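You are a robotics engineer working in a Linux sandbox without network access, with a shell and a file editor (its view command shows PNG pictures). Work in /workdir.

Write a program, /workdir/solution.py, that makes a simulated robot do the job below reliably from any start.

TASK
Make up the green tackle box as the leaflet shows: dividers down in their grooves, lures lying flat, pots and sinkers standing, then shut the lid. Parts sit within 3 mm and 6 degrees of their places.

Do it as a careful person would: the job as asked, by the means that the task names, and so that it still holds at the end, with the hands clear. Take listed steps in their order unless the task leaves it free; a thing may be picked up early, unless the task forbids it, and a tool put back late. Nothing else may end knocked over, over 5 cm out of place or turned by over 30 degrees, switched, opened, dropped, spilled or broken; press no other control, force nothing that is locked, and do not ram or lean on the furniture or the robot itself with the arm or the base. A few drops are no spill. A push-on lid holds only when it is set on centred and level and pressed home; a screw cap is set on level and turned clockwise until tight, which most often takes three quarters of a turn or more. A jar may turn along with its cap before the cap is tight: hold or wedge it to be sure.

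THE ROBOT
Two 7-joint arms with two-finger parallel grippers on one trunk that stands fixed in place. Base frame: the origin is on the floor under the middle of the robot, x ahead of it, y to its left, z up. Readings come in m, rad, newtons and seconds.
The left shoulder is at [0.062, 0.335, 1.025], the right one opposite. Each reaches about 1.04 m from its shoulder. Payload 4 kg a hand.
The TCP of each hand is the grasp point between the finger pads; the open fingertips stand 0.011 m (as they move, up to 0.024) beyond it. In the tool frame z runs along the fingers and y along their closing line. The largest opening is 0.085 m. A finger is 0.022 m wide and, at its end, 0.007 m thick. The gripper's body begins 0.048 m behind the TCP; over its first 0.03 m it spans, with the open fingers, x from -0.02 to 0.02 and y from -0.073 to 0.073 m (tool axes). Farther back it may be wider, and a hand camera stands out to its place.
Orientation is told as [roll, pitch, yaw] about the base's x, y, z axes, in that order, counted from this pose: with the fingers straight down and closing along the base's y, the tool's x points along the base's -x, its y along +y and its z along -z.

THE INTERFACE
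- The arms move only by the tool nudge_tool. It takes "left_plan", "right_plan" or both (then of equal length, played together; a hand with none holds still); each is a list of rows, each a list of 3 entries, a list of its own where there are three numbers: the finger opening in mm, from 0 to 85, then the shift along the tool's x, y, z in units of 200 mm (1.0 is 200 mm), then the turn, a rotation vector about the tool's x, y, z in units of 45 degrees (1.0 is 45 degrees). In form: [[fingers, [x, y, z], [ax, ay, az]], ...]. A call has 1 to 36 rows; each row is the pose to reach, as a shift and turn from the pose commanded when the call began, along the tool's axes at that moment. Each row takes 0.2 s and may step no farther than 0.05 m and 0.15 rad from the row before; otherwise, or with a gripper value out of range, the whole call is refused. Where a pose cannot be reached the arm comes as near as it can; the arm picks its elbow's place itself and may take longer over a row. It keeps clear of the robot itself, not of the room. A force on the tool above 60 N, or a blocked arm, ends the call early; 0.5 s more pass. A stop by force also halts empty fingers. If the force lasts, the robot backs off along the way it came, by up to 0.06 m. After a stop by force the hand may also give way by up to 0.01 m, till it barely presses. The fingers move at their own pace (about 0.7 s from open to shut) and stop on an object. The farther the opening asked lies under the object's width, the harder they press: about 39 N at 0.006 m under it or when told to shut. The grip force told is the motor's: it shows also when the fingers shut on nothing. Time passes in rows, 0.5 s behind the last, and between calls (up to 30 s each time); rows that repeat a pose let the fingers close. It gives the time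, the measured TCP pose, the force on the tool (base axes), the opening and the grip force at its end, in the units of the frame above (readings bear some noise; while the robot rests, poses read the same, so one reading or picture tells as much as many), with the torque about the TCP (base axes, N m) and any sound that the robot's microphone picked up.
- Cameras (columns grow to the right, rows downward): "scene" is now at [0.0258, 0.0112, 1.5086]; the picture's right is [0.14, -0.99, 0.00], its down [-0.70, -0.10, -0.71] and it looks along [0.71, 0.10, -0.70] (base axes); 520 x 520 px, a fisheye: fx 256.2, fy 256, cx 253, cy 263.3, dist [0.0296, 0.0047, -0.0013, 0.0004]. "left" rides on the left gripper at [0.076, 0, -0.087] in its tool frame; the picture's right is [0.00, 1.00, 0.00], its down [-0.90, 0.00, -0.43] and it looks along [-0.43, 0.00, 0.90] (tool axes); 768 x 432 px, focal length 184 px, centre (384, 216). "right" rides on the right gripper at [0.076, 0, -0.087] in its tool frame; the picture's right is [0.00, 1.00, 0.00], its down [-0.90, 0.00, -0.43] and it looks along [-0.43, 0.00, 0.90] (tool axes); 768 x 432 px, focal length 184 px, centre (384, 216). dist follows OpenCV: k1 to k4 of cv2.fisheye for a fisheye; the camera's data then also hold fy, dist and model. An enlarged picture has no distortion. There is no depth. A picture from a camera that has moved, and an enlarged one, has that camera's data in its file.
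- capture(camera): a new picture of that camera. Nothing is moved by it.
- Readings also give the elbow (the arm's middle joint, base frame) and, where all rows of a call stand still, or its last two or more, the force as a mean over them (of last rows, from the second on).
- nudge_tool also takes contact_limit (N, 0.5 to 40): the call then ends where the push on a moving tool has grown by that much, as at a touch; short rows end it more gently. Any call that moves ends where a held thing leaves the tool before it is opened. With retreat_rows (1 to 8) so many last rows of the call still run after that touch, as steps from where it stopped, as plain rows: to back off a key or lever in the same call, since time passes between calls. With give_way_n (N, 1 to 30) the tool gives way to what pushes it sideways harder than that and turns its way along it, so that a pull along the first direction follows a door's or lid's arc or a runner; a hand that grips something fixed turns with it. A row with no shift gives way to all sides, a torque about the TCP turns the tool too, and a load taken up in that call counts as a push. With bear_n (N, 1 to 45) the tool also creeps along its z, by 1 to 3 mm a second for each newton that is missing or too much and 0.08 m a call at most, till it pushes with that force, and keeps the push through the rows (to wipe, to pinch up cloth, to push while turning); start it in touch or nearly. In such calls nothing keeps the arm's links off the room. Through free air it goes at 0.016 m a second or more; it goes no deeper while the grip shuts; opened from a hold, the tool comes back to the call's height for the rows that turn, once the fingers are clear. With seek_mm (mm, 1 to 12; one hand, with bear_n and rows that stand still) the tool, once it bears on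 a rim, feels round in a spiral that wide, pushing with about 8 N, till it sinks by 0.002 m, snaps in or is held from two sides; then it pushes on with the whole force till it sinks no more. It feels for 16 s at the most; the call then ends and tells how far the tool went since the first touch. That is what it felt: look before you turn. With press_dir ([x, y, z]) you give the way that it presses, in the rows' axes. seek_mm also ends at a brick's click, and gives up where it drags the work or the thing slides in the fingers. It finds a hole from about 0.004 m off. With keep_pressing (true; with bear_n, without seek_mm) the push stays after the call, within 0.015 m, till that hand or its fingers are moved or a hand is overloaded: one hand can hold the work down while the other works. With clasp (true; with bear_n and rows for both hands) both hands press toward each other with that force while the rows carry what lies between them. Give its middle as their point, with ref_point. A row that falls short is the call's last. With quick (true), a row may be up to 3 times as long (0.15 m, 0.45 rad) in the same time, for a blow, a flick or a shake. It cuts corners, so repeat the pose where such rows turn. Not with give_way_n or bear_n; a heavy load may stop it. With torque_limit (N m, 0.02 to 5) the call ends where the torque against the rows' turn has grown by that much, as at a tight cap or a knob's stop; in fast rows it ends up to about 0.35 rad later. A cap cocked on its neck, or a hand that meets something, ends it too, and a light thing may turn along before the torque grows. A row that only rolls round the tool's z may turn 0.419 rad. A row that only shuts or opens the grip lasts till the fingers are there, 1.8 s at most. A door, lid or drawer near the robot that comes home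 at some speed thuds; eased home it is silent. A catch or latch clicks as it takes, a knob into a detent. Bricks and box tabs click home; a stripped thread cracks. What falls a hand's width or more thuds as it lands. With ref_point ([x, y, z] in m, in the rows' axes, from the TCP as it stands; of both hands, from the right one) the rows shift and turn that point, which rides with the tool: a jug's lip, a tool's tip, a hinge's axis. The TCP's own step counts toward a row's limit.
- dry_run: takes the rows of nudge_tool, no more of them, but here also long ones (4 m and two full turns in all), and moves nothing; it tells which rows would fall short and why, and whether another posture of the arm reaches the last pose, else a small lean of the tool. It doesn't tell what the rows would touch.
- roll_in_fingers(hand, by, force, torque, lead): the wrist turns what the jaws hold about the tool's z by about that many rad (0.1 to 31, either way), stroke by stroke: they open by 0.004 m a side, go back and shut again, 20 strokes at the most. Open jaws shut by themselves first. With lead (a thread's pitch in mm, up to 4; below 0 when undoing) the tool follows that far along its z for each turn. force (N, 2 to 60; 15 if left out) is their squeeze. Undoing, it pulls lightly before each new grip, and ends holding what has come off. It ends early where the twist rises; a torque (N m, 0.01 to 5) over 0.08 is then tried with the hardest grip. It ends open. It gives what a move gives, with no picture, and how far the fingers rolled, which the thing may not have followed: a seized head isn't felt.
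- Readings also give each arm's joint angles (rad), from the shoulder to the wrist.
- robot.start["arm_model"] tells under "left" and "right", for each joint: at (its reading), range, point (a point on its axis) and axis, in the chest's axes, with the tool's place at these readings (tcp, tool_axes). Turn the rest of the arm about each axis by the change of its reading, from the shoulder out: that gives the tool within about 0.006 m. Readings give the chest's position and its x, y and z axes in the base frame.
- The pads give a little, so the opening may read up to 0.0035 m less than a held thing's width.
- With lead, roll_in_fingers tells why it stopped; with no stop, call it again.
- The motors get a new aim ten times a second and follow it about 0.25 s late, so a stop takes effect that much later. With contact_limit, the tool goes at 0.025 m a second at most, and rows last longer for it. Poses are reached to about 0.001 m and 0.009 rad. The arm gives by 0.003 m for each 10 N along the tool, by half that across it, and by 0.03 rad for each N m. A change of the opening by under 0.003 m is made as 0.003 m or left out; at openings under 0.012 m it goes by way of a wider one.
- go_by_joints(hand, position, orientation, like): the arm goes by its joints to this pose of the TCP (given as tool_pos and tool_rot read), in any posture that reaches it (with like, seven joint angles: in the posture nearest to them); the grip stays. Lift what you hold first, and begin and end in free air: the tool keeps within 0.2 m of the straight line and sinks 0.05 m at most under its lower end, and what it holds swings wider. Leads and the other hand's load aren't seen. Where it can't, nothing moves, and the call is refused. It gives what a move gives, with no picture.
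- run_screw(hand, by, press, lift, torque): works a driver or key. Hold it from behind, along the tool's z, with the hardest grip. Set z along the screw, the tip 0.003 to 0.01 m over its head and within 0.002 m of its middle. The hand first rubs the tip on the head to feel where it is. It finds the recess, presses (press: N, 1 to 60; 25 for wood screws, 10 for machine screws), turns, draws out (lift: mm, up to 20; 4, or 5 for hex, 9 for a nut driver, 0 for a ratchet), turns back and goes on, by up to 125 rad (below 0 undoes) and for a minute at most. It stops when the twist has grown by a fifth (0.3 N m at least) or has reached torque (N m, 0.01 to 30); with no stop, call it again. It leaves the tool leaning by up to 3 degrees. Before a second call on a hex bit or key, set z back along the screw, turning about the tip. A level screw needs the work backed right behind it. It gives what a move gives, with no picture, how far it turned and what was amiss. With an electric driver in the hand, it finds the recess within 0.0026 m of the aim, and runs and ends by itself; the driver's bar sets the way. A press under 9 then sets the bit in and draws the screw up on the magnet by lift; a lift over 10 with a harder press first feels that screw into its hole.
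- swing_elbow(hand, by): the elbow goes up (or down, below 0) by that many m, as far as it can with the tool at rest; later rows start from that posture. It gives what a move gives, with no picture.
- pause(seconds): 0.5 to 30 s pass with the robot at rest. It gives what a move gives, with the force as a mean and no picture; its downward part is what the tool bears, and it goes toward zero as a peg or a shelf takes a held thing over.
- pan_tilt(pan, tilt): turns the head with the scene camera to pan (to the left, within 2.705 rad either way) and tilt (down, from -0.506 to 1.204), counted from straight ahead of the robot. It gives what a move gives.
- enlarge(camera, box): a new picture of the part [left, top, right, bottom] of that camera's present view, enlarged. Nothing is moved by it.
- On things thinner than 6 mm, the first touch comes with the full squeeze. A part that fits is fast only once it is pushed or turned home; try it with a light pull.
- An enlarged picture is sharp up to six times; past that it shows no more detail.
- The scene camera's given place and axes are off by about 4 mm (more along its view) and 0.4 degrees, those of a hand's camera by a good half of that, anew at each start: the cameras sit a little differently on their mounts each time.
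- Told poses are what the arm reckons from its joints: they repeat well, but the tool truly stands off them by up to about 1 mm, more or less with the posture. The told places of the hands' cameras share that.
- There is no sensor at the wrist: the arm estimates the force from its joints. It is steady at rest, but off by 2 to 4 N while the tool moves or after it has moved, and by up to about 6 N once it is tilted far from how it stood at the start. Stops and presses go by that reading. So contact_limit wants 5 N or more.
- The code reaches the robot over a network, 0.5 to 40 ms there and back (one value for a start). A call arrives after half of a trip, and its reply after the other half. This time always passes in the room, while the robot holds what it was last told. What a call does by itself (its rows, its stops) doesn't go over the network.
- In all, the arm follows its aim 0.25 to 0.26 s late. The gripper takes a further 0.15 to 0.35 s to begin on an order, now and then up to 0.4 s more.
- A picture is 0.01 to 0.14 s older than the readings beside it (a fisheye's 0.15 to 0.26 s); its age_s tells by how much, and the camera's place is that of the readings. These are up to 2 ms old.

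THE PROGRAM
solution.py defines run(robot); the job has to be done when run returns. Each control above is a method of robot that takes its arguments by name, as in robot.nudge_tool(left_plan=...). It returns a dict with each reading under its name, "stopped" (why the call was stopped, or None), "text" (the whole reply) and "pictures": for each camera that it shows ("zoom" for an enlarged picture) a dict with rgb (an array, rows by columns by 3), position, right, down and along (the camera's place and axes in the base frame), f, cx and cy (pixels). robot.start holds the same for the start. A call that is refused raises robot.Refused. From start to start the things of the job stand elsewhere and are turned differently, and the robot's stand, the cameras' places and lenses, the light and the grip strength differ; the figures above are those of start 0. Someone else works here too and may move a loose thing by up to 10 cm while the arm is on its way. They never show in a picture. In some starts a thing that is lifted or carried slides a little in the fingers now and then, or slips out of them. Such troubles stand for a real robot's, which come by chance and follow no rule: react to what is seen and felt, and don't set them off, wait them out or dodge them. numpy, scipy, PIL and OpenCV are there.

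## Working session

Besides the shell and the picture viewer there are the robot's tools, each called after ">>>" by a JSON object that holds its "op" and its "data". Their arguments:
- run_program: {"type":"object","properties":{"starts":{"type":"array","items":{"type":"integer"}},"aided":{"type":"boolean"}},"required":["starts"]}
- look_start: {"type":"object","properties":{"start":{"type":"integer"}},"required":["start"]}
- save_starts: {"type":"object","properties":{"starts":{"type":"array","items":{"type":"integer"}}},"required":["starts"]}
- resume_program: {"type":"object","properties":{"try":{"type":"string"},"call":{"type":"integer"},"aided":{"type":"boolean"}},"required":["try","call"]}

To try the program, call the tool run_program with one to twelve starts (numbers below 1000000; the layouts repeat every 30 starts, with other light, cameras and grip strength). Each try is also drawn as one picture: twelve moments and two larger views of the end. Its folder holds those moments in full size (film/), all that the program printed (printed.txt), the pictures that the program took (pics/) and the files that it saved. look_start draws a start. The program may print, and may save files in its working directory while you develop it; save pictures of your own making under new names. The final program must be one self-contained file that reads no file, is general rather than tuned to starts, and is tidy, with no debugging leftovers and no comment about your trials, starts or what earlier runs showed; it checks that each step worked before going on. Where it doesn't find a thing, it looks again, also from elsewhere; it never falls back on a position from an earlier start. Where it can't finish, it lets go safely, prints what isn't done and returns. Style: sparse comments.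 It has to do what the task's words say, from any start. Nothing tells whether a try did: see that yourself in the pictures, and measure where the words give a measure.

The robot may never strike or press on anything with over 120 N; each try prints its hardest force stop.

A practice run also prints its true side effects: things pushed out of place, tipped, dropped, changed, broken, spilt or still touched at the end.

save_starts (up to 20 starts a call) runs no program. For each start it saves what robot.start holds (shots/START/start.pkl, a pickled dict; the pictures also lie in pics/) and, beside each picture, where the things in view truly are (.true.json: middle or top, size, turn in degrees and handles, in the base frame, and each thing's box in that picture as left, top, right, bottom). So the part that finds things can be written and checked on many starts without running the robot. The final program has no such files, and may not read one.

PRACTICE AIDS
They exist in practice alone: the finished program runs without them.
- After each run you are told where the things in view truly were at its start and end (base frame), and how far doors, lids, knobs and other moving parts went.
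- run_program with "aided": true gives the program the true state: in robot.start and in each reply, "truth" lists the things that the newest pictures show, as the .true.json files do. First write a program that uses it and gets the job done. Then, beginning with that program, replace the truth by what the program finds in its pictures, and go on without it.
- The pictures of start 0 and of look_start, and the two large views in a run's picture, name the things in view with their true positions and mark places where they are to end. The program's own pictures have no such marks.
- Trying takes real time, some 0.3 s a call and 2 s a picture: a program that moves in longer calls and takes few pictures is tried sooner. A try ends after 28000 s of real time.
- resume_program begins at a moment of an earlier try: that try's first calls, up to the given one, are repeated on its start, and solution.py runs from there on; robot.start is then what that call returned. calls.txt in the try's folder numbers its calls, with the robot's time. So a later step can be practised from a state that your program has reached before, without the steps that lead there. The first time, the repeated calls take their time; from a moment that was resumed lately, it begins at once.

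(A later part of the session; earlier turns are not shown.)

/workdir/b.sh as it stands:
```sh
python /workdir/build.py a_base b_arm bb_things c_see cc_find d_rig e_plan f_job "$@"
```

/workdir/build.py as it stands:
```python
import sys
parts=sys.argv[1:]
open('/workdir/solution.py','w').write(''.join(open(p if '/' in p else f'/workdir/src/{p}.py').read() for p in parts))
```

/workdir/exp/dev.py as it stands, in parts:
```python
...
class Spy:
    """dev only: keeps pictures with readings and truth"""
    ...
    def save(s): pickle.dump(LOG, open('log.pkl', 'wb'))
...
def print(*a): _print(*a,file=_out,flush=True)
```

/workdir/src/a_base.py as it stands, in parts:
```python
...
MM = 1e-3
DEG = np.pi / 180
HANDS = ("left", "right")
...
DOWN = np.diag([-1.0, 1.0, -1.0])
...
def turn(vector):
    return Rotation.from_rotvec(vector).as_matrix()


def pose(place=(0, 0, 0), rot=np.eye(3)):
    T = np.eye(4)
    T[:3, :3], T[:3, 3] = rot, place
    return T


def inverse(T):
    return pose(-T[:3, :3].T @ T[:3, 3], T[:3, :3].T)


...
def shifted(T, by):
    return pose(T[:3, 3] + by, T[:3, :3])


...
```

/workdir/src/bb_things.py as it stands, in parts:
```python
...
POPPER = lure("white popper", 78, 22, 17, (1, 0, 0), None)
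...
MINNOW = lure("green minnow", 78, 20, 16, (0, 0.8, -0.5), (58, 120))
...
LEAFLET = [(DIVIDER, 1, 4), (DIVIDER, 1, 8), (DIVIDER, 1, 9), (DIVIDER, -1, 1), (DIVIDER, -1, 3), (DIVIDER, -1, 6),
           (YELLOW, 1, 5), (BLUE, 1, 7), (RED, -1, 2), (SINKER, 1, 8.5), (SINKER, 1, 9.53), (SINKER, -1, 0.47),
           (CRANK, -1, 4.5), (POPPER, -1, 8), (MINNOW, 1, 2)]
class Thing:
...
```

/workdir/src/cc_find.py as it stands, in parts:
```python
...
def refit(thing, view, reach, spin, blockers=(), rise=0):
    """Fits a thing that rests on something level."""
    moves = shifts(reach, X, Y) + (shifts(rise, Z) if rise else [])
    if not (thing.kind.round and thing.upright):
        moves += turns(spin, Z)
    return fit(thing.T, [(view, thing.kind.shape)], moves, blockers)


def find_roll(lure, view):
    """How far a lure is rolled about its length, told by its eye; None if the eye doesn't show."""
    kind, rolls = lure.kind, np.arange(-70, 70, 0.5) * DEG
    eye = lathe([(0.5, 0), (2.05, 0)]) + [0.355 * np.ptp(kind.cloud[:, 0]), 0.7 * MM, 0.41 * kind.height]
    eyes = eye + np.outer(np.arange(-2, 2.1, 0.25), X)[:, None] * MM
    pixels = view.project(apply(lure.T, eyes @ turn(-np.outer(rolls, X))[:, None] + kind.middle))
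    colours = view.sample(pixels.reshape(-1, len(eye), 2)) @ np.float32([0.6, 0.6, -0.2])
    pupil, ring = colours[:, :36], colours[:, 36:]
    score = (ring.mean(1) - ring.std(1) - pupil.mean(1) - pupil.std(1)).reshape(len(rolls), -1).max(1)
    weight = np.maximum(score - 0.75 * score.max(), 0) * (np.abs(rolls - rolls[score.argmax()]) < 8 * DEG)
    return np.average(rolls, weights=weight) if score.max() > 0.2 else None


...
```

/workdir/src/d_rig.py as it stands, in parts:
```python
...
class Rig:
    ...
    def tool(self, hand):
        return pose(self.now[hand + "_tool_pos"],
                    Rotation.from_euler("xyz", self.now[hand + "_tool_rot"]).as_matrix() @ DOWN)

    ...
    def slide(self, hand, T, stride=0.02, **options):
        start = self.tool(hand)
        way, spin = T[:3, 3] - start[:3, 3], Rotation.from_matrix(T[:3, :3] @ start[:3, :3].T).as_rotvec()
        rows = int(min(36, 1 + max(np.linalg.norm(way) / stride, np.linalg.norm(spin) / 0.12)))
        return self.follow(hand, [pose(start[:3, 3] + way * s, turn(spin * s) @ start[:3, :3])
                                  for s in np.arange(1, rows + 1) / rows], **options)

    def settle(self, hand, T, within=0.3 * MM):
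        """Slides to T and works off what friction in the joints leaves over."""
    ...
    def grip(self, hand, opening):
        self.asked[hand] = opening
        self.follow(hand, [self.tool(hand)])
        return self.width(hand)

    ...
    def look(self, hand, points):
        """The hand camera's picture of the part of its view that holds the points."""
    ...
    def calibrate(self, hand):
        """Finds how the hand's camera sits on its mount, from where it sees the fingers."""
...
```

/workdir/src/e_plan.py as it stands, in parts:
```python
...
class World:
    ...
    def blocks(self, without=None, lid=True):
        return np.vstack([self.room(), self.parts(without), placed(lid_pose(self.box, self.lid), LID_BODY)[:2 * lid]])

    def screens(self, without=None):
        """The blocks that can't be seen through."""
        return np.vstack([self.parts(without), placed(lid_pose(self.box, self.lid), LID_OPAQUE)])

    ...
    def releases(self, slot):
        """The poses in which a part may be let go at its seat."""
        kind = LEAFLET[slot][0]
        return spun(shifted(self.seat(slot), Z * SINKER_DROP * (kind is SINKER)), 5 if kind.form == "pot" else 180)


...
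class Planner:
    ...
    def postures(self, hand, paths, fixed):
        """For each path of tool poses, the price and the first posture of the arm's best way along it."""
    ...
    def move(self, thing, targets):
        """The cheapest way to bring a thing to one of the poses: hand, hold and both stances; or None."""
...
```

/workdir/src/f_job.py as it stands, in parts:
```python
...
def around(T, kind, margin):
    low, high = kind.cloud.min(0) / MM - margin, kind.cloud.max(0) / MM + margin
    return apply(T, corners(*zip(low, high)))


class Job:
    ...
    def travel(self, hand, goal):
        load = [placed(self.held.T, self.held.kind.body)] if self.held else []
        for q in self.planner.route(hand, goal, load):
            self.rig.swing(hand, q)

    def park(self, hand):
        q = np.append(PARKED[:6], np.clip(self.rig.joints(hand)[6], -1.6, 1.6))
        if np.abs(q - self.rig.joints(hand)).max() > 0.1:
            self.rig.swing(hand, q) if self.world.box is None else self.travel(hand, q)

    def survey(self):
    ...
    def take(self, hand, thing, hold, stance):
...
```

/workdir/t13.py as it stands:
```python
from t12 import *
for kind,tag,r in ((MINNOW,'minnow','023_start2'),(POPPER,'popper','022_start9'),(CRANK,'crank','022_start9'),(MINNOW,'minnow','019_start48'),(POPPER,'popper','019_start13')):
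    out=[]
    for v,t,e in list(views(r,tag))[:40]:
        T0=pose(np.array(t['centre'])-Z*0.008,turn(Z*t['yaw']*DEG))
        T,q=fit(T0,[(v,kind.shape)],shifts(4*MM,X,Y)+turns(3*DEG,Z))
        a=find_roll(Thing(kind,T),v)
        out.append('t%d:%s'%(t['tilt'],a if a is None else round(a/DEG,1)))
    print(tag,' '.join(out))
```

```bash
cd /workdir
sed -i 's/np.arange(-2, 2.1, 0.25), X/np.arange(-4.5, 4.6, 0.25), X/' src/cc_find.py; python t13.py | head -1
cat > exp/roll.py <<'E'

def run(robot):
    robot=Spy(robot); job=Job(robot); rig=job.rig; w=job.world
    import traceback
    try:
        for hand in HANDS: job.park(hand); rig.calibrate(hand)
        job.survey()
        for kind in (MINNOW,POPPER):
            robot.tag=kind.name; slot=[k for k,s in enumerate(LEAFLET) if s[0] is kind][0]
            things=[t for t in w.loose if t.kind is kind]
            m=things and job.planner.move(things[0],w.releases(slot))
            if not m: continue
            _,h,hold,pick,put=m
            job.take(h,things[0],hold,pick); th=Thing(kind,job.put(h,hold,put,True)); T0=th.T
            def state():
                v=rig.look(h,around(th.T,kind,10)); t=robot.things(kind.name)[0]
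                th.T,q=refit(th,v,5*MM,4*DEG,[w.screens()]); r=find_roll(th,v)
                print('   t%d y%.1f est %s q%.2f f%.1f'%(t['tilt'],(inverse(T0)@th.T)[1,3]/MM,r if r is None else round(r/DEG,1),q,rig.now[h+'_force'][2]))
                return r,t['tilt']
            def tip(z): return th.T@pose(np.array([10,0,z+24.4])*MM,turn(Z*np.pi)@DOWN)
            state(); rig.grip(h,0)
            p,q=job.planner.postures(h,np.array([[tip(60),tip(16)]]),w.blocks()); print(kind.name,p)
            if not np.isfinite(p[0]): continue
            job.travel(h,q[0])
            for n,aim in enumerate((-12,0,-26,0,-12,1.5,-26,-1.5,-12,3,-26,0,-12,0,-26,0)):
                rig.slide(h,tip(30)); r,t=state(); print('aim',aim)
                rig.settle(h,tip(20)); rig.slide(h,tip(11),0.003,contact_limit=5); rig.slide(h,shifted(rig.tool(h),-0.0008*Z))
                r=-27*DEG if r is None else max(r,-28*DEG)
                for k in range(3):
                    way=(r-aim*DEG)*kind.height*th.T[:3,1]
                    rig.slide(h,shifted(rig.tool(h),way),0.002); th.T=shifted(th.T,way/2)
                    r,t=state()
                    if r is None or abs(r-aim*DEG)<1.2*DEG or aim<-5: break
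                rig.slide(h,shifted(rig.tool(h),0.004*Z),0.001)
            rig.slide(h,tip(30)); state(); rig.slide(h,tip(90)); w.packed[slot]=inverse(w.box)@th.T
    except Exception:
        print(traceback.format_exc())
    robot.save()
E
sh b.sh exp/dev.py exp/roll.py
```

```text
minnow t3:-0.1 t3:-0.1 t3:0.1 t2:-6.6 t11:-15.7 t11:-15.8 t17:4.4 t24:None t25:-51.1 t25:-50.9 t4:None t29:None t25:-51.5 t25:-50.8 t7:None t25:None t25:-53.3 t25:-52.1 t3:None t25:None t25:-51.1 t25:-50.4 t5:None t27:None t25:-25.7 t25:-49.7 t3:-1.9 t26:None t25:-50.6 t25:-49.6 t6:None t25:None t25:-51.6 t25:-50.9 t4:-5.9 t25:None t25:-51.3 t25:-49.9 t4:1.4 t27:None
```

>>> {"op": "run_program", "data": {"starts": [0], "aided": true}}

```text
start 0: the program ran to its end; ended at 389 s after 463 calls; force stops 0; side effects: none; picture: runs/024_start0/film.png
truly, at the start (base frame, m): green tackle box middle [0.657, 0.117, 0.757], turned -129.0 degrees; box divider middle [0.478, 0.464, 0.761], turned -98.0 degrees; box divider middle [0.473, 0.43, 0.761], turned -98.0 degrees; box divider middle [0.468, 0.397, 0.761], turned -98.0 degrees; box divider middle [0.463, 0.363, 0.761], turned -98.0 degrees; box divider middle [0.459, 0.329, 0.761], turned -98.0 degrees; box divider middle [0.454, 0.296, 0.761], turned -98.0 degrees; green minnow lure middle [0.586, 0.337, 0.748], turned -15.0 degrees; white popper lure middle [0.591, 0.497, 0.748], turned -43.0 degrees; orange crank lure middle [0.677, 0.458, 0.748], turned 148.0 degrees; yellow shot pot middle [0.708, -0.286, 0.753], turned -88.0 degrees; blue swivel pot middle [0.699, -0.2, 0.753], turned 10.0 degrees; red bead pot middle [0.566, -0.145, 0.753], turned -104.0 degrees; bell sinker middle [0.462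, 0.075, 0.753], turned 171.0 degrees; bell sinker middle [0.455, -0.043, 0.753], turned 18.0 degrees; bell sinker middle [0.58, -0.071, 0.753], turned 3.0 degrees
truly, at the end (base frame, m): green tackle box middle [0.669, 0.113, 0.757], turned -134.0 degrees; box divider middle [0.478, 0.464, 0.761], turned -98.0 degrees; box divider middle [0.473, 0.43, 0.761], turned -98.0 degrees; box divider middle [0.468, 0.397, 0.761], turned -98.0 degrees; box divider middle [0.463, 0.363, 0.761], turned -98.0 degrees; box divider middle [0.459, 0.329, 0.761], turned -98.0 degrees; box divider middle [0.454, 0.296, 0.761], turned -98.0 degrees; green minnow lure middle [0.738, 0.147, 0.751], turned 42.0 degrees; white popper lure middle [0.599, 0.083, 0.752], turned 46.0 degrees; orange crank lure middle [0.677, 0.458, 0.748], turned 148.0 degrees; yellow shot pot middle [0.708, -0.286, 0.753], turned -88.0 degrees; blue swivel pot middle [0.699, -0.2, 0.753], turned 10.0 degrees; red bead pot middle [0.566, -0.145, 0.753], turned -104.0 degrees; bell sinker middle [0.462, 0.075, 0.753], turned 171.0 degrees; bell sinker middle [0.455, -0.043, 0.753], turned 18.0 degrees; bell sinker middle [0.58, -0.071, 0.753], turned 3.0 degrees
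```

```bash
cd /workdir; grep -v "stopped in row\|^   see" runs/024*/log.txt | cut -c1-120 | awk '/^[a-z]/{printf "\n"} {printf "%s|", $0}' | sed 's/green //; s/white //; s/  */ /g'
```

```text
 grip 19.9 17.6| held [-0.8 0.2 1. ] [ 0. -0.9 -0. ] 0.63| box [-0.5 -2.5 -0.4] 0.76| held [-1.8 0.3 3. ] [ 0. -2.4 -0. ] 0.58| box [ 0.2 -0. -0.5] 0.69| down [-0.2 -0.6 0.9] None [-0.3, 0.2, 2.5] 19.900000000000002| open 21.8| t25 y2.5 est -37.0 q0.64 f-0.5|
minnow [0.62120086]| t25 y3.0 est -36.6 q0.44 f0.1|
aim -12| t8 y1.0 est -13.3 q0.52 f1.0| t11 y0.8 est -19.0 q0.58 f-0.4|
aim 0| t3 y-0.3 est -7.4 q0.66 f3.1| t4 y-1.3 est 1.1 q0.65 f2.8| t25 y3.2 est -37.5 q0.42 f0.5|
aim -26| t22 y3.0 est -32.0 q0.45 f3.2| t25 y2.0 est -42.0 q0.42 f0.7|
aim 0| t8 y0.7 est -15.0 q0.64 f2.6| t3 y-1.2 est 0.5 q0.67 f0.3| t3 y-1.4 est 1.0 q0.64 f-0.8|
aim -12| t11 y1.1 est -17.1 q0.56 f1.1| t25 y2.0 est -46.2 q0.39 f-2.3|
aim 1.5| t8 y0.8 est -15.3 q0.61 f3.3| t2 y-1.7 est 3.1 q0.70 f0.8| t3 y-1.2 est 0.4 q0.69 f0.6| t3 y-1.4 est 0.9 q0.64 f-0.5|
aim -26| t24 y3.1 est -34.3 q0.41 f2.9| t25 y3.3 est -37.3 q0.42 f-1.2|
aim -1.5| t5 y-1.3 est 3.0 q0.64 f6.8| t3 y-1.1 est 1.2 q0.62 f6.7| t3 y-1.2 est 1.2 q0.61 f6.6| t25 y3.5 est -27.8 q0.45 f-0.9|
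aim -12| t15 y2.3 est -22.3 q0.53 f1.3| t25 y2.4 est -42.7 q0.44 f-0.5|
aim 3| t14 y0.4 est -25.5 q0.49 f0.4| t25 y1.2 est -55.0 q0.49 f-0.4| t25 y-13.8 est -26.3 q0.60 f1.6| t25 y-14.3 est -25.6 q0.54 f-0.9|
aim -26| t25 y-14.1 est -27.1 q0.54 f1.6| t25 y-14.3 est -28.7 q0.55 f-1.5|
aim 0| t10 y-16.2 est -11.5 q0.56 f1.9| t2 y-18.6 est -0.6 q0.71 f0.1| t3 y-18.6 est 1.3 q0.64 f-0.8|
aim -12| t13 y-15.5 est -17.7 q0.65 f2.4| t25 y-14.1 est -36.9 q0.51 f-0.3|
aim 0| t3 y-18.3 est 0.6 q0.72 f2.5| t3 y-18.3 est 0.8 q0.70 f-0.5|
aim -26| t24 y-13.8 est -33.7 q0.55 f2.5| t25 y-14.0 est -29.2 q0.51 f-0.4|
aim 0| t9 y-16.0 est -14.8 q0.66 f1.7| t2 y-17.5 est -7.7 q0.70 f0.5| t26 y-14.1 est -27.5 q0.60 f-0.9| t25 y-14.3 est -27.5 q0.56 f-0.1| grip 21.5 18.4| held [-0.3 0. 0.3] [ 0. -1.1 -0. ] 0.74| box [-3.8 11.9 0.1] 0.79| held [ 0.1 0.1 -0.1] [ 0. -0.7 -0. ] 0.72| box [-1. -0. 0.5] 0.75| down [0.5 0.9 0.5] None [-1.5, 0.3, 3.0] 21.499999999999996| open 23.8| t3 y0.2 est 0.3 q0.80 f0.1|
popper [0.07254653]| t3 y0.4 est 0.7 q0.75 f0.4|
aim -12| t9 y3.1 est -15.4 q0.79 f2.3| t11 y3.6 est -17.8 q0.73 f0.3|
aim 0| t4 y0.6 est 1.1 q0.81 f4.2| t11 y3.2 est -17.6 q0.72 f0.7|
aim -26| t17 y4.7 est -25.0 q0.69 f1.4| t25 y5.4 est -32.7 q0.62 f-0.6|
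aim 0| t3 y0.5 est -0.6 q0.86 f1.7| t3 y0.6 est 0.5 q0.76 f-0.3|
aim -12| t16 y2.5 est -24.9 q0.65 f1.6| t25 y5.0 est -31.2 q0.63 f-0.5|
aim 1.5| t5 y0.1 est 2.6 q0.81 f2.9| t25 y4.9 est -27.1 q0.67 f-0.2|
aim -26| t24 y4.8 est -25.9 q0.67 f2.6| t25 y5.2 est -27.3 q0.65 f0.0|
aim -1.5| t3 y0.8 est 0.2 q0.81 f1.2| t3 y0.8 est 0.7 q0.79 f0.9| t3 y0.6 est 0.6 q0.80 f0.9| t3 y0.4 est 1.1 q0.76 f0.3|
aim -12| t8 y2.9 est -13.6 q0.78 f2.8| t25 y4.9 est -28.0 q0.63 f-1.4|
aim 3| t6 y0.1 est 4.0 q0.82 f3.6| t25 y5.0 est -28.2 q0.66 f0.4|
aim -26| t22 y4.6 est -23.2 q0.66 f2.7| t25 y5.0 est -28.0 q0.64 f-1.3|
aim 0| t2 y0.7 est -0.6 q0.82 f0.5| t3 y0.6 est 0.6 q0.74 f0.7|
aim -12| t8 y2.6 est -13.4 q0.77 f3.2| t25 y5.0 est -27.7 q0.65 f-0.1|
aim 0| t3 y0.7 est 0.7 q0.83 f0.9| t3 y0.7 est 1.0 q0.75 f-0.4|
aim -26| t23 y4.8 est -24.7 q0.64 f1.8| t25 y5.2 est -27.6 q0.65 f-1.2|
aim 0| t2 y0.9 est -0.9 q0.85 f2.2| t3 y0.6 est 0.5 q0.75 f-0.4|
```

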